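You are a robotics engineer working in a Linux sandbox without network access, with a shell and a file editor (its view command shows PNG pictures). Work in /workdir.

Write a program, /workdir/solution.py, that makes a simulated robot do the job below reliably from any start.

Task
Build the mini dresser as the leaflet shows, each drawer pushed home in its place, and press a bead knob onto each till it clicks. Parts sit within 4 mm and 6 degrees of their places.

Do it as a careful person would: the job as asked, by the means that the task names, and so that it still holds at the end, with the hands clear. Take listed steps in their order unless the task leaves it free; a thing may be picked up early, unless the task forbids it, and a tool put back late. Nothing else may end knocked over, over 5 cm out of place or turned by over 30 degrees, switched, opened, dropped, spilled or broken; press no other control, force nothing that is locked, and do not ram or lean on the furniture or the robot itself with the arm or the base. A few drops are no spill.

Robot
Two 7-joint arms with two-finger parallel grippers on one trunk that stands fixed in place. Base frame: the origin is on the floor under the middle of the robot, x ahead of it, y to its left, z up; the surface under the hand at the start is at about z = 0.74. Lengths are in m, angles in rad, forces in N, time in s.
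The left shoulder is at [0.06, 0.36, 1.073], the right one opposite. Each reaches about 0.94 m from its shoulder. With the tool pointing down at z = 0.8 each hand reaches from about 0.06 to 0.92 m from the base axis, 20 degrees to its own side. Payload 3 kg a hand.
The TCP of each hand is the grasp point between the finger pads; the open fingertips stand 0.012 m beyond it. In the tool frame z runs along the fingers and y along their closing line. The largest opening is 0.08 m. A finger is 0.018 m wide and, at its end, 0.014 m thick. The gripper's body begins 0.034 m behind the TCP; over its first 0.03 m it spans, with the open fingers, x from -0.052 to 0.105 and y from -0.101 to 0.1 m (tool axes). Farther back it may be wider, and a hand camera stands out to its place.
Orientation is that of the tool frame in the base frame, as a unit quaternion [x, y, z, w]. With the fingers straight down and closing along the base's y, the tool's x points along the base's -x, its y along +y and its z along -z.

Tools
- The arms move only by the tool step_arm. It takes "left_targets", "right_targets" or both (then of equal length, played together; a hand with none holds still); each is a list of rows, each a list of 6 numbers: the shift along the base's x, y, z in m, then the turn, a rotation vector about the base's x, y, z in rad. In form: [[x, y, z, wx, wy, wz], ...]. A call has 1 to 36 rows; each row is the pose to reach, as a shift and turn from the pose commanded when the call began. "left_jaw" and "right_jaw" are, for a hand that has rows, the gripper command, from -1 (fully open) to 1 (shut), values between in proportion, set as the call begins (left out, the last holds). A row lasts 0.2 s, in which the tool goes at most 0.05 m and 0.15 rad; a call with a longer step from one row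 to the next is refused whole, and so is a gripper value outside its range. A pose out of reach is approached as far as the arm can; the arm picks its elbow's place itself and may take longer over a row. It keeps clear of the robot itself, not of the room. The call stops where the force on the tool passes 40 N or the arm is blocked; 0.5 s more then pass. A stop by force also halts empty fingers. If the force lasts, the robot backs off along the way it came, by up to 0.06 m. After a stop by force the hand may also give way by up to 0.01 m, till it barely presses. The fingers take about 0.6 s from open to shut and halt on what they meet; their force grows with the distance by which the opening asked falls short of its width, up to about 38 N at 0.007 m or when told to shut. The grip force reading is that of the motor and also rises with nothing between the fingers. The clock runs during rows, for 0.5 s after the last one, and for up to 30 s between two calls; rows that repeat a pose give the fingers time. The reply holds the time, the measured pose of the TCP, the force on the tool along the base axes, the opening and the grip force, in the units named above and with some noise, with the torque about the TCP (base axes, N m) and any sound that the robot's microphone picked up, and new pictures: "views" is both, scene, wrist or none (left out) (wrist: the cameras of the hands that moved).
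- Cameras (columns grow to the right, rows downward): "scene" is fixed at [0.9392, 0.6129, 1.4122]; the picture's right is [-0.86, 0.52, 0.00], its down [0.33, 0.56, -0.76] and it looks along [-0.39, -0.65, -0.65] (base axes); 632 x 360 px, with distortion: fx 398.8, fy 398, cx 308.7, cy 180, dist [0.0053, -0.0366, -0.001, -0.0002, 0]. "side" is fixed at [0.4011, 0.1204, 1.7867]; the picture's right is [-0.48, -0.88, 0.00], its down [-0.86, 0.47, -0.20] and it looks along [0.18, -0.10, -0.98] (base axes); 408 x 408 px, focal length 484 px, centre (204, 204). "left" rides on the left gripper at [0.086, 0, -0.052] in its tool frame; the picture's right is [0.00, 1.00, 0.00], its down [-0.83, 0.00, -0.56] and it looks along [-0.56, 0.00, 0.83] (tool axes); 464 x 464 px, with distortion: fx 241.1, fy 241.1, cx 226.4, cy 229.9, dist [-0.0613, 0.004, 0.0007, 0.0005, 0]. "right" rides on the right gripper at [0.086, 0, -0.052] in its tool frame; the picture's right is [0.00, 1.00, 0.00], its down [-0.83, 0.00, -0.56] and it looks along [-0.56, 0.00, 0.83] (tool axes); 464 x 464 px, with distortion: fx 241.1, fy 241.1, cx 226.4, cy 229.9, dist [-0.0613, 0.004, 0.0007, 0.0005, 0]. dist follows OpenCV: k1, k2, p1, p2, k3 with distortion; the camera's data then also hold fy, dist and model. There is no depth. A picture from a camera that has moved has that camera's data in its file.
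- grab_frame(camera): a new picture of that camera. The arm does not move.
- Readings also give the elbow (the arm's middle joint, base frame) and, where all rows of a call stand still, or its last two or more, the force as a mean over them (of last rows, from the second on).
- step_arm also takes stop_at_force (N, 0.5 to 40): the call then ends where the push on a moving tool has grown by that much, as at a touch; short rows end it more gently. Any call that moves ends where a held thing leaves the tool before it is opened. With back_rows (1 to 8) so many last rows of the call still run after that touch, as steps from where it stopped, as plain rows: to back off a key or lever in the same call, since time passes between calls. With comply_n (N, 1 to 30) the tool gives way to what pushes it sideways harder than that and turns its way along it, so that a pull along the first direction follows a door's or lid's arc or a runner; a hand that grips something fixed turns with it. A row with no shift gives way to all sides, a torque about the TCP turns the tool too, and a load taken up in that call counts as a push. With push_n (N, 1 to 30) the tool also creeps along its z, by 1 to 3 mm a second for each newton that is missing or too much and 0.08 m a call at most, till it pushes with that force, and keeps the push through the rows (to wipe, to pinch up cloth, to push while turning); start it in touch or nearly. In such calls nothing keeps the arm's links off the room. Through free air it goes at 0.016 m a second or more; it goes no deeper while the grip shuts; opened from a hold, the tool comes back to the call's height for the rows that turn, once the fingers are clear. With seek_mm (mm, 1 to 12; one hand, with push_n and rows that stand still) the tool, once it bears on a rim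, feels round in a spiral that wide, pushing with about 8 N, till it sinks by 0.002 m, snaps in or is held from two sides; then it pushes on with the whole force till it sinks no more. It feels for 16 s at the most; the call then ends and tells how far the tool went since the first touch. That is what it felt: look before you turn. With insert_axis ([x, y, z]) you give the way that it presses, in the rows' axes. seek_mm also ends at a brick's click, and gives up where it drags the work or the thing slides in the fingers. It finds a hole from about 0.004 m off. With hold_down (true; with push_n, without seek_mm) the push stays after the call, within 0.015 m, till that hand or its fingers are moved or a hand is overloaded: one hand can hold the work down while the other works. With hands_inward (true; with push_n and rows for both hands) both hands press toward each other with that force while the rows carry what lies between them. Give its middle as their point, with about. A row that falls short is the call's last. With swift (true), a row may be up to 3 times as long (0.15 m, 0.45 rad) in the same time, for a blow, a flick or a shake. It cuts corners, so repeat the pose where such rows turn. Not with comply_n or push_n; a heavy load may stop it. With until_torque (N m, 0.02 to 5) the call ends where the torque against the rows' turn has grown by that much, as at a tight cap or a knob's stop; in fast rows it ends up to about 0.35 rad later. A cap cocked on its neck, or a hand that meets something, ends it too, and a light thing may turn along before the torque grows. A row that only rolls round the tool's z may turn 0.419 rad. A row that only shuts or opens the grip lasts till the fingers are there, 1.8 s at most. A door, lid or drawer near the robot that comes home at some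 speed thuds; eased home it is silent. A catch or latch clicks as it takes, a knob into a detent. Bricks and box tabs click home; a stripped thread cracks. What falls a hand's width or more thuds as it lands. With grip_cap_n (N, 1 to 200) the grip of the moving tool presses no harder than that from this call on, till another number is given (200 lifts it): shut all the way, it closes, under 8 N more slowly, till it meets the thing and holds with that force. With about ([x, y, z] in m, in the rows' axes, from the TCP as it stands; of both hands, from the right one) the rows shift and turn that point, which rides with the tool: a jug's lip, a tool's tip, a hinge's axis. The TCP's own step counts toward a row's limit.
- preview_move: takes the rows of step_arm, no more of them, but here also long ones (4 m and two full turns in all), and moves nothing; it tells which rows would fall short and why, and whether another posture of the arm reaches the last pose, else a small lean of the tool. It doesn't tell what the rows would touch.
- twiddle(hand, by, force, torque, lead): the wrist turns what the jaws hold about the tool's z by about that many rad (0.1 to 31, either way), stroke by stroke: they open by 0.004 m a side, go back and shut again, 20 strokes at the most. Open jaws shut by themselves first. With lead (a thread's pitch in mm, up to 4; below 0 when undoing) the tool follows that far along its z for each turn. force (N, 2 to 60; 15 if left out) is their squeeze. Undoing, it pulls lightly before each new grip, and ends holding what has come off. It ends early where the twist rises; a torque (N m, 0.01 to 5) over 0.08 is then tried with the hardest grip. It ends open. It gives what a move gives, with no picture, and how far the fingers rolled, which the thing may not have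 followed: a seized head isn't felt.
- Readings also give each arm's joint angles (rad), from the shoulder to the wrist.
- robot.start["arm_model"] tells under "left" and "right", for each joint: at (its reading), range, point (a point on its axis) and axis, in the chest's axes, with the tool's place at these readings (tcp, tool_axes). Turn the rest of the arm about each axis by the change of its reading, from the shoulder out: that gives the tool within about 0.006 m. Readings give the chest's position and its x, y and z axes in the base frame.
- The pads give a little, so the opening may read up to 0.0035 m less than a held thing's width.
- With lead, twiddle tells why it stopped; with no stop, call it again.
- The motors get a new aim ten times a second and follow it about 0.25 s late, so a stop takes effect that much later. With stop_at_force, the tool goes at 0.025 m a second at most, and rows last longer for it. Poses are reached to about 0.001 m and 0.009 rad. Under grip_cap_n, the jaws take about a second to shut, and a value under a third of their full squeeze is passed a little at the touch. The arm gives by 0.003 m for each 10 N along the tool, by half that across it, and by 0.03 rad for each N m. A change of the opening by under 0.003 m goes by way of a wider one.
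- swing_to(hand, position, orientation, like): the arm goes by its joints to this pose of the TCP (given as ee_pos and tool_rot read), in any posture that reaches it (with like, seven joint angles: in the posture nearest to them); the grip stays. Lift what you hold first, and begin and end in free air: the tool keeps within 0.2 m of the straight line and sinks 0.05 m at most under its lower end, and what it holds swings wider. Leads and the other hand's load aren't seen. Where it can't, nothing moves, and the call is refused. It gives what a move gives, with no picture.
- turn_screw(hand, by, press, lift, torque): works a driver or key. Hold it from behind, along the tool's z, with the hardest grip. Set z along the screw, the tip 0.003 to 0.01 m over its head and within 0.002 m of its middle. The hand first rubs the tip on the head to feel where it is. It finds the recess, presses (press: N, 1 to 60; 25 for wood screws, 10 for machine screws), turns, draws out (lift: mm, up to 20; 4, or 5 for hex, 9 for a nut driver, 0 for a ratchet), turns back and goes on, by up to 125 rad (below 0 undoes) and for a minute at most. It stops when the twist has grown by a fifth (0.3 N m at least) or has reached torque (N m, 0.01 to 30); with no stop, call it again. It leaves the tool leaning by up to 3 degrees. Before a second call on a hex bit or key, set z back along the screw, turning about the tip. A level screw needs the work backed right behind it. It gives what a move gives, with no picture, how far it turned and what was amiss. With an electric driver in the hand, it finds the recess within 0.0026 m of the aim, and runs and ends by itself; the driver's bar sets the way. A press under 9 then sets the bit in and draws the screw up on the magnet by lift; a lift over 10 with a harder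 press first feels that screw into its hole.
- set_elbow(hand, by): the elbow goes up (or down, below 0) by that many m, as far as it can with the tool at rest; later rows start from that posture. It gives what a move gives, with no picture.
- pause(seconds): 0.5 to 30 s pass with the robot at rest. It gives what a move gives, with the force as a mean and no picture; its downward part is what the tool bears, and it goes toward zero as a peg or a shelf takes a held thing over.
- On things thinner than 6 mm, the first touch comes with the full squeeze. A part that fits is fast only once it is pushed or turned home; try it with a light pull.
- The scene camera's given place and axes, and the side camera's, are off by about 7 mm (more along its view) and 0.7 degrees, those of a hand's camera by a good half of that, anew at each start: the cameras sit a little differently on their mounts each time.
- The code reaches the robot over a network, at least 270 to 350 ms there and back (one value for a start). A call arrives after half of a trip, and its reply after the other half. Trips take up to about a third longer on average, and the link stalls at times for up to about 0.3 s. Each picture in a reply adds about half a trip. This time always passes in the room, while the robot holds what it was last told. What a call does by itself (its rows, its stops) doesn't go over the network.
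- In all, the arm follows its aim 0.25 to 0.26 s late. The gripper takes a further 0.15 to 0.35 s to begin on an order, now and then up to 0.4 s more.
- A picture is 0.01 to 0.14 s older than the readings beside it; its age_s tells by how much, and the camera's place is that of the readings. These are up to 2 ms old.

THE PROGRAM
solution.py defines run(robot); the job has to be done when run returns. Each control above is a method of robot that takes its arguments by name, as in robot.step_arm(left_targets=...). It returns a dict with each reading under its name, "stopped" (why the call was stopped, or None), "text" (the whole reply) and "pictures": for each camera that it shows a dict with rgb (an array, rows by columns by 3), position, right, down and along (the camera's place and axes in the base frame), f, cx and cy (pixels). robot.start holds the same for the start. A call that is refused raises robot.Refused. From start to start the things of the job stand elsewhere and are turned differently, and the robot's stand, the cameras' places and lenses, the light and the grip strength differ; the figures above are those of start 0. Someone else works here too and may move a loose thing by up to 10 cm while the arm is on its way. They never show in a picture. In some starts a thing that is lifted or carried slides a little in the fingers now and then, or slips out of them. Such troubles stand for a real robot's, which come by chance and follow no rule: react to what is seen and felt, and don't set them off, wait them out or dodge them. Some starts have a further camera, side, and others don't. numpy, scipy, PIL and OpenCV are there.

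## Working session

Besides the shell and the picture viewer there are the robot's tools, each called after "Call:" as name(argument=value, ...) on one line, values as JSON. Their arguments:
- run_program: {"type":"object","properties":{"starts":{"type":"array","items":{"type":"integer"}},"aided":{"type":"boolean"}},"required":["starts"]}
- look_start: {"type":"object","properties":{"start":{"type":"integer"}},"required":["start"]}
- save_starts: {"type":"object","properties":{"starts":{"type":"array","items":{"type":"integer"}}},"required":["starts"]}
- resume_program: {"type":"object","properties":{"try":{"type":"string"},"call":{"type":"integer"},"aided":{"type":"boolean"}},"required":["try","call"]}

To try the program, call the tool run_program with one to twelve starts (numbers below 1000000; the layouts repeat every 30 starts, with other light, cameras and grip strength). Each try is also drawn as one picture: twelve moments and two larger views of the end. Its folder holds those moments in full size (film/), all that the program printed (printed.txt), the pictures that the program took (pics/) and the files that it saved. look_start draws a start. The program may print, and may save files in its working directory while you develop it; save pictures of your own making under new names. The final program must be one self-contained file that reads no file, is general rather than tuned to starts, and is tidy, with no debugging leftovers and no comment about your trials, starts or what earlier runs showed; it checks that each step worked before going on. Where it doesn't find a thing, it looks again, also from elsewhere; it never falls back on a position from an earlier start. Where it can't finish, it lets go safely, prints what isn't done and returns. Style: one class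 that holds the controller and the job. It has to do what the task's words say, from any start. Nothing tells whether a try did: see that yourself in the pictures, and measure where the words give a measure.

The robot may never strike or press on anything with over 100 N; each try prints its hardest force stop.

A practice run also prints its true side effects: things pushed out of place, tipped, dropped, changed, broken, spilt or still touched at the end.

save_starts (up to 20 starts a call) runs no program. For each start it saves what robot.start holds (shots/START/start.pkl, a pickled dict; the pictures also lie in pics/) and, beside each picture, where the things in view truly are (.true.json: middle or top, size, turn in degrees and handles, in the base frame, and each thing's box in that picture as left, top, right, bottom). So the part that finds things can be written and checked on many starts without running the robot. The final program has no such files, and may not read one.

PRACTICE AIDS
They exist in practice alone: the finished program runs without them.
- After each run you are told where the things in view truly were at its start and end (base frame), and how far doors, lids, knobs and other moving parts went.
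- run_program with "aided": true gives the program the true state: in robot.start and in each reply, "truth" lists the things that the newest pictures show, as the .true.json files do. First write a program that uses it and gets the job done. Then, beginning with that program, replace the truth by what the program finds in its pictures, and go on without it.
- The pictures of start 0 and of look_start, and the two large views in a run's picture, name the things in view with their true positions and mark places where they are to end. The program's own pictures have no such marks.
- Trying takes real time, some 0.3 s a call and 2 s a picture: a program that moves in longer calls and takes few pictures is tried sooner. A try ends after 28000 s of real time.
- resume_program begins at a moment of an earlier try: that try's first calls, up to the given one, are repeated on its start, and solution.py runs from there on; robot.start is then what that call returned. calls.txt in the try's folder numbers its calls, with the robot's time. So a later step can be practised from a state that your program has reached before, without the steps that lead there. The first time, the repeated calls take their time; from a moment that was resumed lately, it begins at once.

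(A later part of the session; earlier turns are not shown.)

```bash
cd /workdir/w && wc -l src/*.py && cat build.py && cat src/d_robot.py | sed -n 1,420p
```

```text
  283 src/a_geo.py
   65 src/b_kit.py
  162 src/c_fit.py
  795 src/d_robot.py
    2 src/t_models.py
 1307 total
import sys,re
src=''.join(open('/workdir/w/src/%s.py'%f).read() for f in('a_geo','b_kit','c_fit','d_robot'))
if 'final' in sys.argv:
    src='\n'.join(l for l in src.split('\n') if not l.endswith('#DBG')); src=re.sub(r'\n{4,}','\n\n\n',src)
else: src+=open('/workdir/w/rec.py').read()
if 'carcass' in sys.argv: src=src.replace('''        self.stand_by()\n        self.search(self.right''','''        return\n        self.search(self.right''')
compile(src,'solution.py','exec'); open('/workdir/solution.py','w').write(src); print(src.count('\n'),'lines')


# ---------------------------------------------------------------- the robot

BOARD_HEIGHT = 0.748
ATTEMPTS = 6
FOUND = 0.3
FRONT = (-180, 40)
KNOB_GRIP = tool(-7.7, 0, 8.5, *FRONT)
HANDOVERS = (-160, 0), (-185, 0), (-170, -50), (-170, 50)


class DresserBuilder:
    """The left hand assembles. The right hand watches it and passes it the parts that lie on the right.

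    A step that goes wrong raises RuntimeError and is begun again from what the cameras then show.
    """

    def __init__(self, robot):
        self.robot = robot
        self.kit = make_kit()
        self.plinth = self.kit['plinth']
        self.built, self.clicked = [], False
        self.left, self.right = self.hands = [
            SimpleNamespace(name=name, side=side, mount=np.eye(4), bias=np.zeros(3), load=None)
            for name, side in (('left', 1), ('right', -1))]
        self.read(robot.start)
        for hand in self.hands:
            shift = offset(hand.pose @ MOUNT, develop(robot.start['pictures'][hand.name]).given)[:3]
            hand.lens = MOUNT @ at(*shift * (np.abs(shift) > 2))
            self.view(hand, robot.start)
            hand.aim = hand.pose

    # ------------------------------------------------------------ moving

    def read(self, reply):
        self.text = reply['text']
        if 'snap' in self.text or 'pop' in self.text:
            self.clicked = self.text.rfind('snap') > self.text.rfind('pop')
        for hand in self.hands:
            turn = Rotation.from_quat(reply[f'{hand.name}_tool_rot']).as_matrix()
            hand.force = np.array(reply[f'{hand.name}_wrist_force'])
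            hand.opening = reply[f'{hand.name}_gripper_width'] / MM
            self.update(hand, frame(reply[f'{hand.name}_ee_pos'] + hand.bias, turn))

    @staticmethod
    def update(hand, pose):
        hand.pose = pose
        if hand.load:
            hand.load.pose = pose @ hand.hold

    @staticmethod
    def route(hand, poses, pace, eased=True):
        """Poses that lead through the given ones, at most pace mm and a fifth as many degrees apart."""
        stops, path = [coordinates(pose, -70 * hand.side) for pose in poses], []
        for start, end in zip(stops, stops[1:]):
            rows = max(np.linalg.norm(end[:3] - start[:3]) / pace, np.abs(end[3:] - start[3:]).sum() / 8)
            if rows > 0.001:
                share = np.linspace(0, 1, int(rows * (1.5 if eased else 1)) + 2)[1:]
                share = share * share * (3 - 2 * share) if eased else share
                path += [tool(*(start + part * (end - start))) for part in share]
        return path or poses[-1:]

    def play(self, hand, path, **options):
        """Sends a path to the arm and keeps track of the commanded pose. Returns whether it ended at a touch."""
        while path:
            rows = list(takewhile(lambda row: np.linalg.norm(row[3:]) < 2.8, (gap(hand.aim, p) for p in path[:36])))
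            reply = self.robot.step_arm(**{f'{hand.name}_targets': [row.tolist() for row in rows]}, **options)
            self.read(reply)
            touched, reached = 'changed by as much as was asked' in self.text, path[len(rows) - 1]
            astray = bool(reply['stopped']) or (apart(reached, hand.pose) > (5, 3)).any()
            if touched:
                line = unit(rows[-1][:3])
                hand.aim = moved(hand.aim, line * (line @ gap(hand.aim, hand.pose)[:3]))
            elif astray:
                hand.aim = hand.pose
                self.mark('short', hand.name, self.text)  #DBG
            else:
                hand.aim, path = reached, path[len(rows):]
                if np.linalg.norm(hand.force) < 2 and np.abs(rows[-1][:3]).max() > 3 * MM:
                    hand.aim = stepped(hand.aim, gap(hand.aim, hand.pose) / 4)
            self.mark('aim', hand.name, hand.aim, hand.pose, touched)  #DBG
            if hand.load and (hand.opening < hand.width - 2.5 or 'left the tool' in self.text):
                part, hand.load = hand.load, None
                part.loose = True
                self.read(self.robot.pause(seconds=1))
                raise RuntimeError(f'the {part.name} slipped out of the fingers')
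            if reply['stopped'] and not touched:
                raise RuntimeError(f'the {hand.name} arm was stopped')
            if touched or astray:
                return touched
        return False

    def move(self, hand, *poses, pace=45, **options):
        return self.play(hand, self.route(hand, [hand.aim, *poses], pace), **options)

    def feel(self, hand, goal, force, pace):
        """Goes straight towards a pose, pace mm a row, till the given force is met."""
        return self.play(hand, self.route(hand, [hand.aim, goal], pace, eased=False), stop_at_force=force)

    def trim(self, hand, goal):
        """Gently closes the measured gap to a pose near by."""
        for _ in range(2):
            if ((apart(hand.pose, goal) < (0.6, 0.3)).all()
                    or self.feel(hand, stepped(hand.aim, gap(hand.pose, goal)), 4, 1.2)):
                return

    def creep(self, goal, force, dip=0):
        """Pushes the left hand in short steps, giving way to what presses from the side.

        It pushes towards the dresser's back, or downward with a dip of 90 degrees.
        Returns whether it got to the goal, or a knob clicked, before the push passed the given force.
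        """
        hand, axes = self.left, (self.plinth.pose @ at(pitch=dip))[:3, :3]
        for _ in range(30):
            way, felt = gap(hand.pose, goal)[:3] @ axes / MM, hand.force @ axes
            self.mark('creep', way, felt)  #DBG
            if way[0] < 0.4 or self.clicked:
                return True
            if felt[0] < -force:
                break
            aside = np.where(np.abs(felt) > 1.5, 0.12 * felt, 0.6 * way)
            self.play(hand, [moved(hand.aim, axes @ np.clip([way[0], *aside[1:]], -0.8, 0.8) * MM)] * 2)
        return False

    @staticmethod
    def jaw(hand, opening):
        return {} if opening is None else {f'{hand.name}_jaw': 1 - opening / 40}

    def open(self, hand, opening):
        """Sets the fingers' opening in mm; 0 grips."""
        hand.load = None
        self.play(hand, [hand.aim] * 2, **self.jaw(hand, opening))

    @staticmethod
    def body(hand, pose=None, opening=0):
        shape = copy(hand_shape(round(max(opening, hand.opening) if pose is None else opening)))
        shape.pose = hand.pose if pose is None else pose
        return shape

    def around(self, *parts):
        """The located parts other than these."""
        return [other for other in self.kit.values()
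                if other.pose is not None and not other.loose and not any(other is part for part in parts)]

    def room(self, hand, pose, opening, ignore=None):
        """Clearance in mm of the hand and its load at a pose."""
        movers = [self.body(hand, pose, opening)]
        if hand.load:
            movers.append(copy(hand.load))
            movers[1].pose = pose @ hand.hold
        things = self.around(hand.load, ignore) + [self.body(other) for other in self.hands if other is not hand]
        lowest = min(apply(mover.pose, mover.corners)[:, 2].min() for mover in movers)
        return min(clearance(movers, things), lowest - self.floor() + 8 * MM) / MM

    def travel(self, hand, goal, opening=None, **options):
        """Goes to a pose by the lowest way that is free. Returns whether it ended at a touch."""
        if (apart(hand.aim, goal) < 1).all() and (opening is None or abs(opening - hand.opening) < 2):
            return False
        widest = max(hand.opening, opening or 0)
        margin = min(self.room(hand, hand.aim, widest), self.room(hand, goal, widest), 9) - 1
        start, end = (coordinates(pose, -70 * hand.side) for pose in (hand.aim, goal))
        ways = [[goal]]
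        for height in max(start[2], end[2]) + np.array([0, 25, 55, 95, 140]):
            up, over = (tool(*stop[:2], height, *stop[3:]) for stop in (start, end))
            turn = (start[3:] + end[3:]) / 2
            ways += [[up, *corner, over, goal] for corner in (
                [], [tool(start[0], end[1], height, *turn)], [tool(end[0], start[1], height, *turn)])]
        for least, way in product((margin, min(margin, 1)), ways):
            if all(self.room(hand, pose, widest) > least for pose in self.route(hand, [hand.aim, *way], 12, False)):
                return self.move(hand, *way, **self.jaw(hand, opening), **options)
        raise RuntimeError(f'the {hand.name} hand has no free way')

    def reaches(self, hand, *poses):
        rows = np.array([gap(hand.aim, pose) for pose in self.route(hand, [hand.aim, *poses], 45, False)[::-4][::-1]])
        for before, row in zip(rows, rows[1:]):
            if np.linalg.norm(row[3:] - before[3:]) > np.pi:
                row[3:] -= 2 * np.pi * unit(row[3:])
        try:
            return 'fall short' not in self.robot.preview_move(**{f'{hand.name}_targets': rows.tolist()})['text']
        except self.robot.Refused:
            return False

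    def can_work(self, hand, goal, opening, part):
        """Whether the hand can come down to a pose at a part."""
        return (abs(coordinates(goal, -70 * hand.side)[3] + 70 * hand.side) < 165 and goal[2, 2] < -0.7
                and all(self.room(hand, raised(goal, height), opening, part) > 3 for height in (0, 20, 40, 65))
                and self.reaches(hand, raised(goal, 65), goal))

    # ------------------------------------------------------------ looking

    def floor(self):
        return BOARD_HEIGHT if self.plinth.pose is None else self.plinth.pose[2, 3] - self.plinth.rest * MM

    def site(self, x, y, z):
        """A point given in mm from the middle of the plinth's upper face."""
        return apply(self.plinth.pose, np.array([x, y, z]) * MM)

    def suited(self, near, far):
        """A value between those that suit a plinth near to the robot and one far from it."""
        return np.interp(self.plinth.pose[0, 3], (0.54, 0.7), (near, far))

    def seat(self, part):
        return self.plinth.pose @ part.seat

    def on_board(self, position):
        x, y, _ = apply(inverse(self.plinth.pose), position) / MM
        return -330 < x < 95 and abs(y) < 480

    def view(self, hand, reply):
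        view = develop(reply['pictures'][hand.name])
        view.camera = view.given @ hand.mount
        pose = view.given @ inverse(hand.lens)
        hand.bias = hand.bias + gap(hand.pose, pose)[:3]
        self.update(hand, pose)
        view.blind = [self.body(other) for other in self.hands]
        self.seen = getattr(self, 'seen', 0) + 1; view.number = self.seen; self.mark('view', view.number, hand.name, view.camera, [(h.pose, h.opening) for h in self.hands])  #DBG
        return view

    def look(self, hand, goal=None, opening=None):
        if goal is not None:
            self.travel(hand, goal, opening)
        return self.view(hand, self.robot.grab_frame(camera=hand.name))

    def fit(self, part, views, spread, reaches=(6, 3, 1.5, 1.5), least=FOUND):
        """Measures a part that is about where it is thought to be. Returns whether the pictures show it there."""
        before, others = part.pose, self.around(part)
        score = refine(part, views, others, spread, reaches) * max(overlap(part, view, others) for view in views)
        self.note('fit', part, before, score, views)  #DBG
        if score < least:
            part.pose = before
        return score >= least

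    def register(self, view):
        """Measures the plinth anew; what is built on it goes along."""
        before = self.plinth.pose
        if self.fit(self.plinth, [view], (1, 1, 0, 0, 0, 0.5), (4, 2, 1.5)):
            for part in map(self.kit.get, self.built):
                part.pose = self.plinth.pose @ inverse(before) @ part.pose

    def watch(self):
        """Pictures from both hands, the right one's brought into line with the left one's by the plinth."""
        near, far = self.look(self.left), self.look(self.right)
        self.register(near)
        plinth = copy(self.plinth)
        if refine(plinth, [far], self.around(self.plinth), (1, 1, 1, 0, 0, 0), (4, 2, 1.5)) > FOUND:
            far.camera = moved(far.camera, gap(plinth.pose, self.plinth.pose)[:3])
        self.mark('anchor', far.number, far.camera)  #DBG
        return [near, far]

    def spot(self, part, view):
        """Searches a picture for a part at rest. Returns whether it was found."""
        others = self.around(part)
        levels = [self.floor()] + ([self.site(0, 0, 96)[2]] if part.name == 'top' and part.handled else [])
        score, pose = max((spot(part, view, others, level, self.on_board) for level in levels), key=lambda pair: pair[0])
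        if score > 1.4 * FOUND:
            before = part.pose  #DBG
            part.pose, part.loose, part.oriented = pose, False, part.paint != 'brown'
            self.note('spot', part, before, score, [view])  #DBG
        return score > 1.4 * FOUND

    def search(self, hand, parts, outlooks=()):
        """Looks over the hand's half of the board till the parts are found."""
        sweep = [viewpoint(self.site(x, y * hand.side, 0), distance, yaw * hand.side, -10) for x, y, distance, yaw in (
            (-130, 60, 280, 0), (-60, 270, 270, 0), (-60, 180, 250, -40), (-130, -90, 240, -30), (-170, 250, 240, 0))]
        for part in parts:
            part.loose = True
        for outlook in [*outlooks, *sweep]:
            view = self.look(hand, outlook, 80)
            parts = [part for part in parts if not self.spot(part, view)]
            if not parts:
                return
        raise RuntimeError('could not find the ' + ', '.join(part.name for part in parts))

    def survey(self):
        """Finds the plinth, feels its height, and measures on it each hand camera's true place."""
        for x, y in (420, 0), (480, 0), (380, 60), (440, -100):
            posts = {'left': tool(x, 330 + y, 1080, -15), 'right': tool(x + 30, y - 280, 1070, 28)}
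            views = {hand.name: self.look(hand, posts[hand.name], 80) for hand in self.hands}
            score, pose = max((spot(self.plinth, view, [], BOARD_HEIGHT) for view in views.values()),
                              key=lambda pair: pair[0])
            if score > 1.5 * FOUND:
                break
        else:
            raise RuntimeError('could not find the plinth')
        self.plinth.pose = pose @ at(yaw=0 if pose[0, 0] > 0 else 180)
        self.travel(self.right, self.plinth.pose @ tool(-38, 0, 35))
        if not self.feel(self.right, self.plinth.pose @ tool(-38, 0, -5), 3, 1.3):
            raise RuntimeError('could not feel the plinth')
        self.plinth.pose[2, 3] = self.right.pose[2, 3] - 12 * MM
        self.move(self.right, raised(self.right.aim, 50))
        lean, back = self.suited(0, 14), self.suited(-20, -5)
        for hand in self.right, self.left:
            rounds = [views[hand.name]] + [
                self.look(hand, viewpoint(self.site(0, 0, 0), distance, yaw * hand.side, tilt))
                for distance, yaw, tilt in ((270, 0, back), (255, 45, lean), (225, 0, lean), (255, -90, 0))]
            hand.mount, support = calibrate(rounds, self.plinth)
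            self.note('cal', self.plinth, None, support, rounds); self.mark('mount', hand.name, hand.mount)  #DBG
            if support < 0.4:
                raise RuntimeError(f'the {hand.name} camera could not be calibrated')
            if hand is self.right:
                self.park()

    def find_carcass(self):
        """Finds the panels, shelves and top. The uprights stand in their racks in the order in which they go in."""
        parts = [self.kit[name] for name in ('top', 'back panel', 'left panel', 'middle panel', 'right panel',
                                             'right shelf', 'left shelf')]
        self.search(self.left, parts, [viewpoint(self.site(*point), *stand) for point, stand in (
            ((0, 130, 20), (230, 0, 0)), ((-20, 220, 20), (260, -35, -10)), ((-20, 200, 20), (260, 35, -5)))])
        uprights, shelves = parts[2:5], parts[5:]
        for part, pose in zip(uprights, sorted((part.pose for part in uprights), key=lambda pose: -pose[1, 3])):
            part.pose = pose
        for part, pose in zip(shelves, sorted((part.pose for part in shelves), key=lambda pose: pose[0, 3])):
            part.pose = pose

    # ------------------------------------------------------------ handling

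    def locate(self, hand, part):
        """Measures a part from above before it is gripped; searches for it if it is no longer there."""
        view = self.look(hand)
        play = {'brown': (5, 5, 0, 0, 0, 8), 'purple': (4, 3, 0.3, 1, 0.2, 2),
                'yellow': PROPPED}.get(part.paint, (5, 5, 1, 0.5, 0.5, 5))
        if not (self.fit(part, [view], play, least=0.5) or self.spot(part, view) or self.fit(part, [view], play)):
            part.loose = True
            if hand is self.left and part.paint not in ('yellow', 'white', 'purple'):
                raise RuntimeError(f'the {part.name} is not where it was put')
            self.search(hand, [part], [viewpoint(part.pose[:3, 3], 260, 0, -10)])
        elif part.paint == 'brown':
            self.orient_knob(part, view)

    def choose_grip(self, hand, part, grips):
        """The first of the grips that is free and within reach: the tool's pose, the width and the opening for it."""
        for grip, width, opening in grips(part):
            goal = part.pose @ grip
            fingers = self.body(hand, goal, opening)
            goal = moved(goal, Z * max(self.floor() + 1.5 * MM - apply(goal, fingers.corners)[:, 2].min(), 0))
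            if self.can_work(hand, goal, opening, part):
                return goal, width, opening
        raise RuntimeError(f'the {part.name} lies where it cannot be gripped')

    def pick(self, hand, part, grips, lift, stand_off=np.eye(4)):
        """Grips a part and lifts it. The grips are a function of the part, as its pose may change."""
        if hand.load is part:
            return
        if part.loose:
            self.search(hand, [part], [viewpoint(part.pose[:3, 3], 260, 0, -10)])
        goal, width, opening = self.choose_grip(hand, part, grips)
        for _ in range(6):
            self.travel(hand, raised(goal, 65) @ stand_off, opening)
            self.locate(hand, part)
            before, (goal, width, opening) = goal, self.choose_grip(hand, part, grips)
            if (apart(before, goal) < (10, 10)).all():
                break
        else:
            raise RuntimeError(f'the {part.name} does not stay in one place')
        self.move(hand, raised(goal, 45))
        self.move(hand, raised(goal, 5), pace=7, stop_at_force=4)
        self.trim(hand, goal)
        if apart(hand.pose, goal)[0] < 4:
            self.open(hand, 0)
        if abs(hand.opening - width) > 3:
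            self.open(hand, opening)
            self.move(hand, raised(hand.aim, 60))
            raise RuntimeError(f'the fingers did not close on the {part.name}')
        self.take(hand, part, goal, opening)
        self.move(hand, raised(hand.aim, lift), pace=12)

    @staticmethod
    def take(hand, part, goal, opening):
        """Notes how a part sits in the fingers, which were sent to a goal and have centred it between them."""
        miss = offset(hand.pose, goal)
        hand.hold = hand.grip = at(miss[0], 0, miss[2]) @ inverse(goal) @ part.pose
        hand.load, hand.width, hand.source, hand.clear = part, hand.opening, part.pose, opening
        part.handled = True

    def gauge(self, hand, views):
        """Measures how the load sits in the fingers. Returns how far it has slid, in mm and degrees."""
        part = hand.load
        across = np.abs(hand.hold[1, :3]) > 0.7
        spread = np.array({'brown': (2, 0.3, 0.4, 0, 1, 0.5), 'purple': (5, 0.7, 5, 0.7, 5, 0)}.get(
            part.paint, np.r_[np.where(across, 0.7, 5), np.where(across, 5, 0.7)]))
        if not (self.fit(part, views, spread, (10, 5, 2.5, 1.5))
                or self.fit(part, views, 3 * spread, (24, 12, 6, 3, 1.5))):
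            raise RuntimeError(f'the {part.name} is not seen in the fingers')
        hand.hold = inverse(hand.pose) @ part.pose
        self.mark('slid', part.name, offset(hand.grip, hand.hold))  #DBG
        return apart(hand.grip, hand.hold)

    @staticmethod
    def bearing(hand, pose):
        """The tool pose that puts the load at a pose."""
        return pose @ inverse(hand.hold)

    def lower(self, target, height, pace):
        """Lowers the left hand's load from a height onto a pose. Returns whether it got there; if not, lifts it."""
        hand = self.left
        self.move(hand, self.bearing(hand, raised(target, height)), pace=15)
        self.trim(hand, self.bearing(hand, raised(target, height)))
        for _ in range(3):
            self.feel(hand, raised(hand.aim, offset(hand.load.pose, target)[2] - 2), 4, pace)
            self.mark('lower', hand.load.name, offset(target, hand.load.pose), hand.force)  #DBG
            short = offset(target, hand.load.pose)[2]
            if short < 2:
                return True
            if not self.creep(raised(hand.pose, -min(short, 4)), 7, 90):
                break
        self.move(hand, self.bearing(hand, raised(target, height + 4)), pace=10)
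        return False

    def release(self, hand, lift=50):
        self.open(hand, hand.clear)
        self.move(hand, raised(hand.aim, lift), pace=25)

    def back_off(self, opening):
        """Lets go at the dresser's front and draws the left hand straight back."""
        self.open(self.left, opening)
        self.move(self.left, moved(self.left.aim, -30 * MM * self.plinth.pose[:3, 0]), pace=15)

    def set_down(self, hand, target, height=22):
        """Puts the load down gently from a height, on whatever it meets first."""
```

```bash
cd /workdir/w && sed -n 420,800p src/d_robot.py
```

```text
        """Puts the load down gently from a height, on whatever it meets first."""
        part = hand.load
        self.travel(hand, self.bearing(hand, raised(target, height)))
        if not self.feel(hand, self.bearing(hand, raised(target, 5)), 3, 3):
            self.feel(hand, self.bearing(hand, raised(target, -2)), 3, 1.3)
        self.release(hand)
        part.pose = target

    def confirm(self, part, views, play):
        """Checks that a part sits in its place; play is the freedom that it has there."""
        if not (self.fit(part, views, play, (2.5, 1.5, 1.5), 0.6 * FOUND) or self.fit(part, views, play)):
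            raise RuntimeError(f'the {part.name} is not seen in its place')
        if (apart(self.seat(part), part.pose) > (3, 4)).any():
            raise RuntimeError(f'the {part.name} is not home')

    # ------------------------------------------------------------ the steps

    @staticmethod
    def nudges(step):
        """Offsets to try in turn, in two directions."""
        return step * np.array([(0, 0), (0, 0), (0, 1), (0, -1), (-1, 0), (1, 0), (-1, 1), (-1, -1), (1, 1), (1, -1),
                                (-2, 0), (2, 0), (0, 2), (0, -2)])

    def park(self):
        self.travel(self.right, self.plinth.pose @ tool(self.suited(-40, -130), -300, 190))

    def stand_guard(self):
        """Puts the right hand where its camera sees the dresser from the side."""
        self.travel(self.right, viewpoint(self.site(0, 0, 45), 410, self.suited(72, 55), self.suited(27, 33)), 80)

    def carry_panel(self, pose):
        """Carries a panel slowly and just clear of the racks and the plinth, so that it has no way to fall."""
        hand = self.left
        for _ in range(4):
            if not self.travel(hand, self.bearing(hand, pose), stop_at_force=3):
                return
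            self.gauge(hand, self.watch())
            self.move(hand, self.bearing(hand, moved(pose, gap(pose, hand.load.pose)[:3] * (1, 1, 0))), pace=8)
        raise RuntimeError(f'something is in the way of the {hand.load.name}')

    def stand_panel(self, part):
        hand = self.left
        grips = ([tool(self.suited(25, 42), 0, 35, 180, self.suited(0, -10))] if part.name == 'back panel'
                 else [tool(-12, 0, 35, 0, tilt) for tilt in (self.suited(6, 14), 0)])
        self.stand_guard()
        self.pick(hand, part, lambda _: [(grip, 5, 24) for grip in grips], 24, at(y=-30))
        self.carry_panel(self.seat(part) @ at(x=-14, z=20))
        for shift in self.nudges(0.9):
            self.gauge(hand, self.watch())
            if self.lower(self.seat(part) @ at(*shift), 18, 2):
                self.release(hand, 55)
                return self.confirm(part, self.watch(), (1.5, 1, 1, 1.5, 1, 1))
        raise RuntimeError(f'the {part.name} does not go into its groove')

    def bay(self, part, views):
        """A shelf's or drawer's seat, centred between the two uprights as they stand."""
        seat, sway = self.seat(part), []
        for name in 'middle panel', 'left panel' if part.seat[1, 3] > 0 else 'right panel':
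            panel = self.kit[name]
            self.fit(panel, views, (0.5, 0.7, 0, 0.7, 0, 0.4), (3, 1.5, 1.5))
            front = np.array([-40 * MM, 0, part.seat[2, 3] - panel.seat[2, 3]])
            sway.append(apply(inverse(self.seat(panel)) @ panel.pose, front)[1] / MM)
        self.mark('sway', part.name, sway)  #DBG
        return seat @ at(y=np.clip(np.mean(sway), -2, 2))

    def entered(self, part):
        """Whether a shelf or drawer already lies in its bay, short of home."""
        x, y, z, *turn = offset(self.seat(part), part.pose)
        return self.left.load is not part and not part.loose and x > -42 and max(abs(y), abs(z), *np.abs(turn)) < 5

    def shelf_grips(self, part):
        """Grips at one end; a shelf is the same both ways round, and one close to the robot is taken by its far end."""
        part.pose = part.pose @ at(yaw=0 if (part.pose[0, 0] > 0) == (part.pose[0, 3] > 0.49) else 180)
        return [(tool(-37.5, 0, 4, 0, tilt), 54, 78) for tilt in (14, 11, 8)]

    def enter_shelf(self, part):
        hand = self.left
        self.pick(hand, part, self.shelf_grips, 15)
        self.stand_guard()
        self.travel(hand, self.bearing(hand, self.seat(part) @ at(x=-100, z=4)))
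        for dz, dy in self.nudges(1.2):
            views = self.watch()
            self.gauge(hand, views)
            bay = self.bay(part, views) @ at(0, dy, 2.5 + dz)
            self.move(hand, self.bearing(hand, bay @ at(x=-88)), pace=10)
            self.feel(hand, self.bearing(hand, bay @ at(x=-22)), 4, 4)
            self.mark('enter', part.name, offset(self.seat(part), part.pose), hand.force)  #DBG
            if offset(bay, part.pose)[0] > -25:
                self.move(hand, raised(hand.aim, -1.7 - dz), pace=1.5)
                return self.back_off(68)
            self.move(hand, self.bearing(hand, bay @ at(x=-100)), pace=15)
        raise RuntimeError(f'the {part.name} does not go onto its rails')

    def slide_shelf(self, part):
        hand = self.left
        if not self.entered(part):
            self.enter_shelf(part)
        self.travel(hand, self.seat(part) @ tool(-95, 0, 7.5, 0, 22), 10)
        self.move(hand, self.seat(part) @ tool(-59, 0, 7.5, 0, 22), pace=7, stop_at_force=4)
        self.creep(self.seat(part) @ tool(-55.3, 0, 7.5, 0, 22), 2)
        self.move(hand, self.seat(part) @ tool(-100, 0, 25, 0, 22), pace=25)
        part.pose = self.seat(part)
        self.confirm(part, self.watch(), (3, 0.7, 0.5, 0.5, 0.5, 1))

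    def top_grips(self, part):
        grips = [(tool(0, 0, 20, yaw), 13 if yaw % 180 else 44, 36 if yaw % 180 else 68) for yaw in (0, 90, 180, 270)]
        return sorted(grips, key=lambda grip: abs(coordinates(part.pose @ grip[0], -70)[3] + 60) - 2 * grip[1])

    def orient_top(self, part):
        """Shows the top's underside to the right camera, to learn on which side its back groove runs."""
        hand = self.left
        yaw = coordinates(hand.aim, -70)[3]
        for lean in 38, 50:
            self.travel(hand, self.plinth.pose @ tool(-145, 25, 75, np.clip(90 * round(yaw / 90), -180, 0), 0, -lean))
            view = self.look(self.right)
            self.fit(part, [view], (5, 5, 5, 2, 2, 2))
            back, front = (shade(view, part.pose, [(x + dx, y, -6) for dx in (-1.5, 0, 1.5)
                                                   for y in (-40, -30, -20, 20, 30, 40)]) for x in (41.5, -41.5))
            self.mark('under', back, front)  #DBG
            if min(back, front) < 0.85 * max(back, front):
                break
        else:
            raise RuntimeError('the grooves under the top are not seen')
        if back > front:
            hand.hold, hand.grip, hand.source = (pose @ at(yaw=180) for pose in (hand.hold, hand.grip, hand.source))

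    def panel_tops(self, views):
        """The top's seat, centred on the panels' upper edges as they stand."""
        shifts = []
        for panel in self.parts('panel'):
            self.fit(panel, views, (0.7, 0.7, 0.3, 1, 0.5, 0.4), (4, 2, 1.5))
            edge = panel.rest * MM * Z
            shifts.append((apply(panel.pose, edge) - apply(self.seat(panel), edge))[:2])
        self.mark('tops', np.array(shifts) / MM)  #DBG
        return moved(self.seat(self.kit['top']), np.r_[(np.min(shifts, 0) + np.max(shifts, 0)) / 2, 0])

    def fit_top(self, part):
        hand = self.left
        self.travel(self.right, viewpoint(self.site(-145, 10, 60), 330, self.suited(105, 85), 45), 80)
        self.pick(hand, part, self.top_grips, 25)
        self.orient_top(part)
        self.stand_guard()
        self.travel(hand, self.bearing(hand, self.seat(part) @ at(z=30)))
        for shift in self.nudges(1.0):
            views = self.watch()
            self.gauge(hand, views)
            if self.lower(self.panel_tops(views) @ at(*shift), 12, 1.2):
                self.release(hand, 50)
                return self.confirm(part, self.watch(), (2, 2, 1.5, 1.5, 1.5, 1.5))
        raise RuntimeError('the top does not go onto the panels')

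    def orient_knob(self, part, view):
        """Turns a bead's model so that its hole is at the right end, if the picture shows an end well."""
        eye = unit(offset(part.pose, view.camera)[:3])
        if abs(eye[0]) > 0.45:
            ring = [(8.5 * np.sign(eye[0]), np.cos(angle), np.sin(angle)) for angle in np.arange(8) * 45 * DEG]
            inner, outer = (shade(view, part.pose, np.array(ring) * (1, radius, radius)) for radius in (0.8, 3.8))
            self.mark('hole', part.name, inner / outer, eye[0])  #DBG
            if (inner < 0.6 * outer) != (eye[0] > 0):
                part.pose = part.pose @ at(yaw=180)
                self.fit(part, [view], (2, 2, 0, 0, 0, 3))
            part.oriented = True

    def stand_by(self):
        """Puts the left hand beside the dresser, leaning towards its front."""
        hand = self.left
        if abs(coordinates(hand.aim, -70)[3] - FRONT[0]) > 60 or coordinates(hand.aim, -70)[4] < 20:
            self.travel(hand, self.plinth.pose @ tool(-110, 30, 205, FRONT[0]))
            self.travel(hand, self.plinth.pose @ tool(-110, 30, 190, *FRONT))
        self.travel(hand, self.plinth.pose @ at(self.suited(-40, -100), 290, 130, 22) @ tool(0, 0, 0, *FRONT))

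    def loose_grips(self, part):
        """The right hand's grips on a drawer or a bead, those that need the least leaning and turning first."""
        if part.paint == 'brown':
            grips = [(tool(2, 0, 6.5, yaw), 16, 40) for yaw in (0, 180)]
            grips += [(tool(0, 0, 6.5, yaw), 17, 40) for yaw in (90, -90) if part.oriented]
            skew = offset(part.pose, self.plinth.pose)[5]
            last = [(tool(0, 0, 6.5, skew + yaw), 18.5, 40) for yaw in (0, 90, -90)]
        else:
            grips = [(tool(0, 0, 4, yaw), 52, 76) for yaw in (0, 180)]
            grips += [(tool(-35, 0, 17, yaw), 5, 26) for yaw in (90, -90)]
            last = [(tool(*wall, yaw + turn), 3, 22) for turn in (0, 180)
                    for *wall, yaw in ((44, 0, 10, -90), (5, 24.5, 10, 0), (5, -24.5, 10, 0))]

        def turning(grip):
            now, then = (abs(coordinates(pose @ grip[0], 70)[3] - 15) for pose in (part.pose, self.plinth.pose))
            return max(now, then) if part.oriented else now

        leans = self.suited(-14, 0), 18, 29, -28, -42
        return [(grip @ at(pitch=-lean), *rest) for choice in (grips, last) for lean in leans
                for grip, *rest in sorted(choice, key=turning)]

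    def pass_over(self, part):
        """The right hand brings a part in front of the dresser and, if it can, turns it straight."""
        hand = self.right
        self.stand_by()
        self.pick(hand, part, self.loose_grips, 14, at(x=30 if part.paint == 'brown' else 0))
        for yaw in 0, 90, -90, 180:
            spots = [self.plinth.pose @ at(x, y, part.rest - self.plinth.rest, yaw) for x, y in HANDOVERS]
            for spot in sorted(spots, key=lambda spot: -min(self.room(hand, self.bearing(hand, spot), 80), 15)):
                if self.can_work(hand, self.bearing(hand, spot), hand.clear, part):
                    self.set_down(hand, spot)
                    return self.park()
        raise RuntimeError(f'there is no free place for the {part.name}')

    def enter_drawer(self, part):
        hand = self.left
        self.pass_over(part)
        self.pick(hand, part, lambda _: [(tool(-35, 0, 4, *FRONT), 54, 80)], 15)
        self.travel(hand, self.bearing(hand, self.seat(part) @ at(x=-112, z=3)))
        for dz, dy in self.nudges(1.0):
            view = self.look(hand)
            self.register(view)
            if (self.gauge(hand, [view]) > (9, 9)).any():
                raise RuntimeError(f'the {part.name} has slid in the fingers')
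            bay = self.bay(part, [view]) @ at(0, dy, 2.4 + dz)
            self.move(hand, self.bearing(hand, bay @ at(x=-96)), pace=10)
            self.feel(hand, self.bearing(hand, bay @ at(x=-22)), 4, 4)
            self.mark('enter', part.name, offset(self.seat(part), part.pose), hand.force)  #DBG
            if offset(bay, part.pose)[0] > -30:
                self.back_off(68)
                return bay @ at(0, -dy, -2.4 - dz)
            self.move(hand, self.bearing(hand, bay @ at(x=-112)), pace=15)
        raise RuntimeError(f'the {part.name} does not go into its bay')

    def face(self, part):
        """A picture of the dresser's front, around a part's place."""
        view = self.look(self.left, moved(self.plinth.pose @ tool(-150, 0, 10, *FRONT), part.seat[:3, 3] * (0, 1, 0.8)))
        self.register(view)
        return view

    def insert_drawer(self, part):
        """Slides a drawer in by its front plate, then steers it home by its peg."""
        hand = self.left
        bay = self.bay(part, [self.face(part)]) if self.entered(part) else self.enter_drawer(part)
        pinch = tool(-52.5, 0, 3.3, *FRONT)
        self.travel(hand, bay @ at(-34) @ pinch, 16)
        self.move(hand, bay @ at(-11) @ pinch, pace=6, stop_at_force=4)
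        self.creep(bay @ at(-8) @ pinch, 2.5)
        self.open(hand, 0)
        bay = raised(bay, gap(bay @ pinch, hand.pose)[2] / MM + 0.3)
        for dy in 0, 0.6, -0.6, 1.2, -1.2, 0, 1.8, -1.8:
            self.creep(bay @ at(-0.3, dy) @ pinch, 2.5)
            reached = hand.pose @ inverse(pinch)
            self.mark('home', part.name, dy, offset(bay, reached), hand.force, hand.opening)  #DBG
            if offset(bay, reached)[0] > -2:
                break
            self.move(hand, moved(hand.aim, -3 * MM * bay[:3, 0]), pace=1.5)
        self.back_off(14)
        part.pose = self.seat(part) @ at(offset(bay, reached)[0])
        self.confirm(part, [self.face(part)], (2, 0.7, 0.3, 0.3, 0.5, 1))

    def thread_knob(self, part):
        """Fetches a bead, feels for the peg with its hole and presses it on."""
        hand, drawer = self.left, self.kit[part.name.replace('knob', 'drawer')]
        self.pass_over(part)
        self.pick(hand, part, lambda _: [(KNOB_GRIP, 16, 40)] if part.oriented else [], 12)
        for count, (dz, dy) in enumerate(self.nudges(0.8)):
            if count % 5 == 0:
                self.travel(hand, self.bearing(hand, self.seat(part) @ at(x=-75)))
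                view = self.look(hand)
                self.register(view)
                self.fit(drawer, [view], (1.5, 1, 0.1, 0, 0, 0.7), (4, 2, 1.5))
                if (self.gauge(hand, [view]) > (3, 8)).any():
                    raise RuntimeError(f'the {part.name} has slid in the fingers')
            peg = self.seat(part) @ at(0, offset(self.seat(part), drawer.pose @ at(x=-44))[1] + dy, dz)
            self.move(hand, self.bearing(hand, peg @ at(x=-10.5)), pace=15)
            if self.creep(self.bearing(hand, peg @ at(x=-3)), 2.5):
                self.creep(self.bearing(hand, peg @ at(x=3.5)), 5)
            self.mark('peg', part.name, offset(self.seat(part), part.pose), (dy, dz), hand.force, self.clicked)  #DBG
            if self.clicked:
                return
            self.move(hand, moved(hand.aim, offset(part.pose, peg @ at(x=-11))[0] * MM * peg[:3, 0]), pace=3)
        self.move(hand, self.bearing(hand, self.seat(part) @ at(x=-40)), pace=20)
        raise RuntimeError(f'the {part.name} does not go onto its peg')

    def regrip_knob(self, part):
        """Takes hold of a bead that already sits on its peg and presses it home."""
        hand = self.left
        self.fit(part, [self.face(part)], (5, 0.7, 0.3, 0, 0.5, 1), (12, 6, 3, 1.5))
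        goal = part.pose @ KNOB_GRIP
        self.travel(hand, moved(goal, -25 * MM * part.pose[:3, 0]), 22)
        self.move(hand, moved(goal, -4 * MM * part.pose[:3, 0]), pace=4, stop_at_force=3)
        self.trim(hand, goal)
        self.open(hand, 0)
        if abs(hand.opening - 16) > 3:
            part.loose = True
            self.back_off(21)
            raise RuntimeError(f'the {part.name} is not on its peg')
        self.take(hand, part, goal, 21)
        clicked, self.clicked = self.clicked, False
        self.creep(self.bearing(hand, self.seat(part) @ at(x=0 if clicked else 3.5)), 5)
        self.clicked |= clicked

    def press_knob(self, part):
        if self.entered(part):
            self.regrip_knob(part)
        else:
            self.clicked = False
            self.thread_knob(part)
        self.trim(self.left, self.bearing(self.left, part.pose @ at(y=offset(part.pose, self.seat(part))[1])))
        self.back_off(21)
        part.pose = self.seat(part)
        if not self.clicked:
            raise RuntimeError(f'the {part.name} has not clicked')
        self.confirm(part, [self.face(part)], (3, 0.7, 0.3, 0, 0.5, 1))

    # ------------------------------------------------------------ the job

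    def attempt(self, step, part):
        """Runs a step till it works. Returns whether it did."""
        for count in range(ATTEMPTS):
            if part.name in self.built:
                break
            try:
                self.mark('step', part.name, count)  #DBG
                step(part)
                self.built.append(part.name)
            except (RuntimeError, self.robot.Refused) as setback:
                print(f'{part.name}: {setback}')
                self.mark('setback', part.name, str(setback))  #DBG
                self.let_go(count == ATTEMPTS - 1 or step in (self.insert_drawer, self.press_knob))
        return part.name in self.built

    def let_go(self, unload):
        """Frees the hands after a setback; a load goes back to where it was taken from."""
        for hand in self.hands:
            with suppress(RuntimeError, self.robot.Refused):
                if hand.load and unload:
                    self.set_down(hand, hand.source, 60)

    def parts(self, kind):
        return [part for part in self.kit.values() if part.name.endswith(kind)]

    def assemble(self):
        self.survey()
        self.find_carcass()
        for step, kind in (self.stand_panel, 'panel'), (self.slide_shelf, 'shelf'), (self.fit_top, 'top'):
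            for part in self.parts(kind):
                if not self.attempt(step, part):
                    return
        self.stand_by()
        self.search(self.right, self.parts('drawer') + self.parts('knob'),
                    [viewpoint(self.site(*point), distance, 0, -12) for point, distance in (
                        ((-55, -240, 0), 260), ((-40, -335, -10), 190), ((-110, -335, -10), 190))])
        for part in 2 * self.parts('drawer'):
            self.attempt(self.insert_drawer, part)
        for part, drawer in 2 * list(zip(self.parts('knob'), self.parts('drawer'))):
            if drawer.name in self.built:
                self.attempt(self.press_knob, part)

    def run(self):
        try:
            self.assemble()
        except (RuntimeError, self.robot.Refused) as setback:
            print(setback)
        for hand in self.hands if self.plinth.pose is not None else ():
            with suppress(RuntimeError, self.robot.Refused):
                turn = coordinates(hand.aim, -70 * hand.side)[3:]
                self.travel(hand, self.plinth.pose @ tool(self.suited(-40, -110), 280 * hand.side, 190, *turn))
        missing = [name for name in list(self.kit)[1:] if name not in self.built]
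        print('Not done: ' + ', '.join(missing) if missing else 'The dresser is built.')

    def mark(self, *what):  #DBG
        self.robot.mark(*what)  #DBG

    def note(self, kind, part, before, score, views):  #DBG
        self.mark(kind, part.name, before, part.pose, score, [view.number for view in views], {other.name: other.pose for other in self.around()})  #DBG


def run(robot):
    robot = _Rec(robot)  #DBG
    try: DresserBuilder(robot).run()  #DBG
    finally: robot.save()  #DBG
    return  #DBG
    DresserBuilder(robot).run()
```

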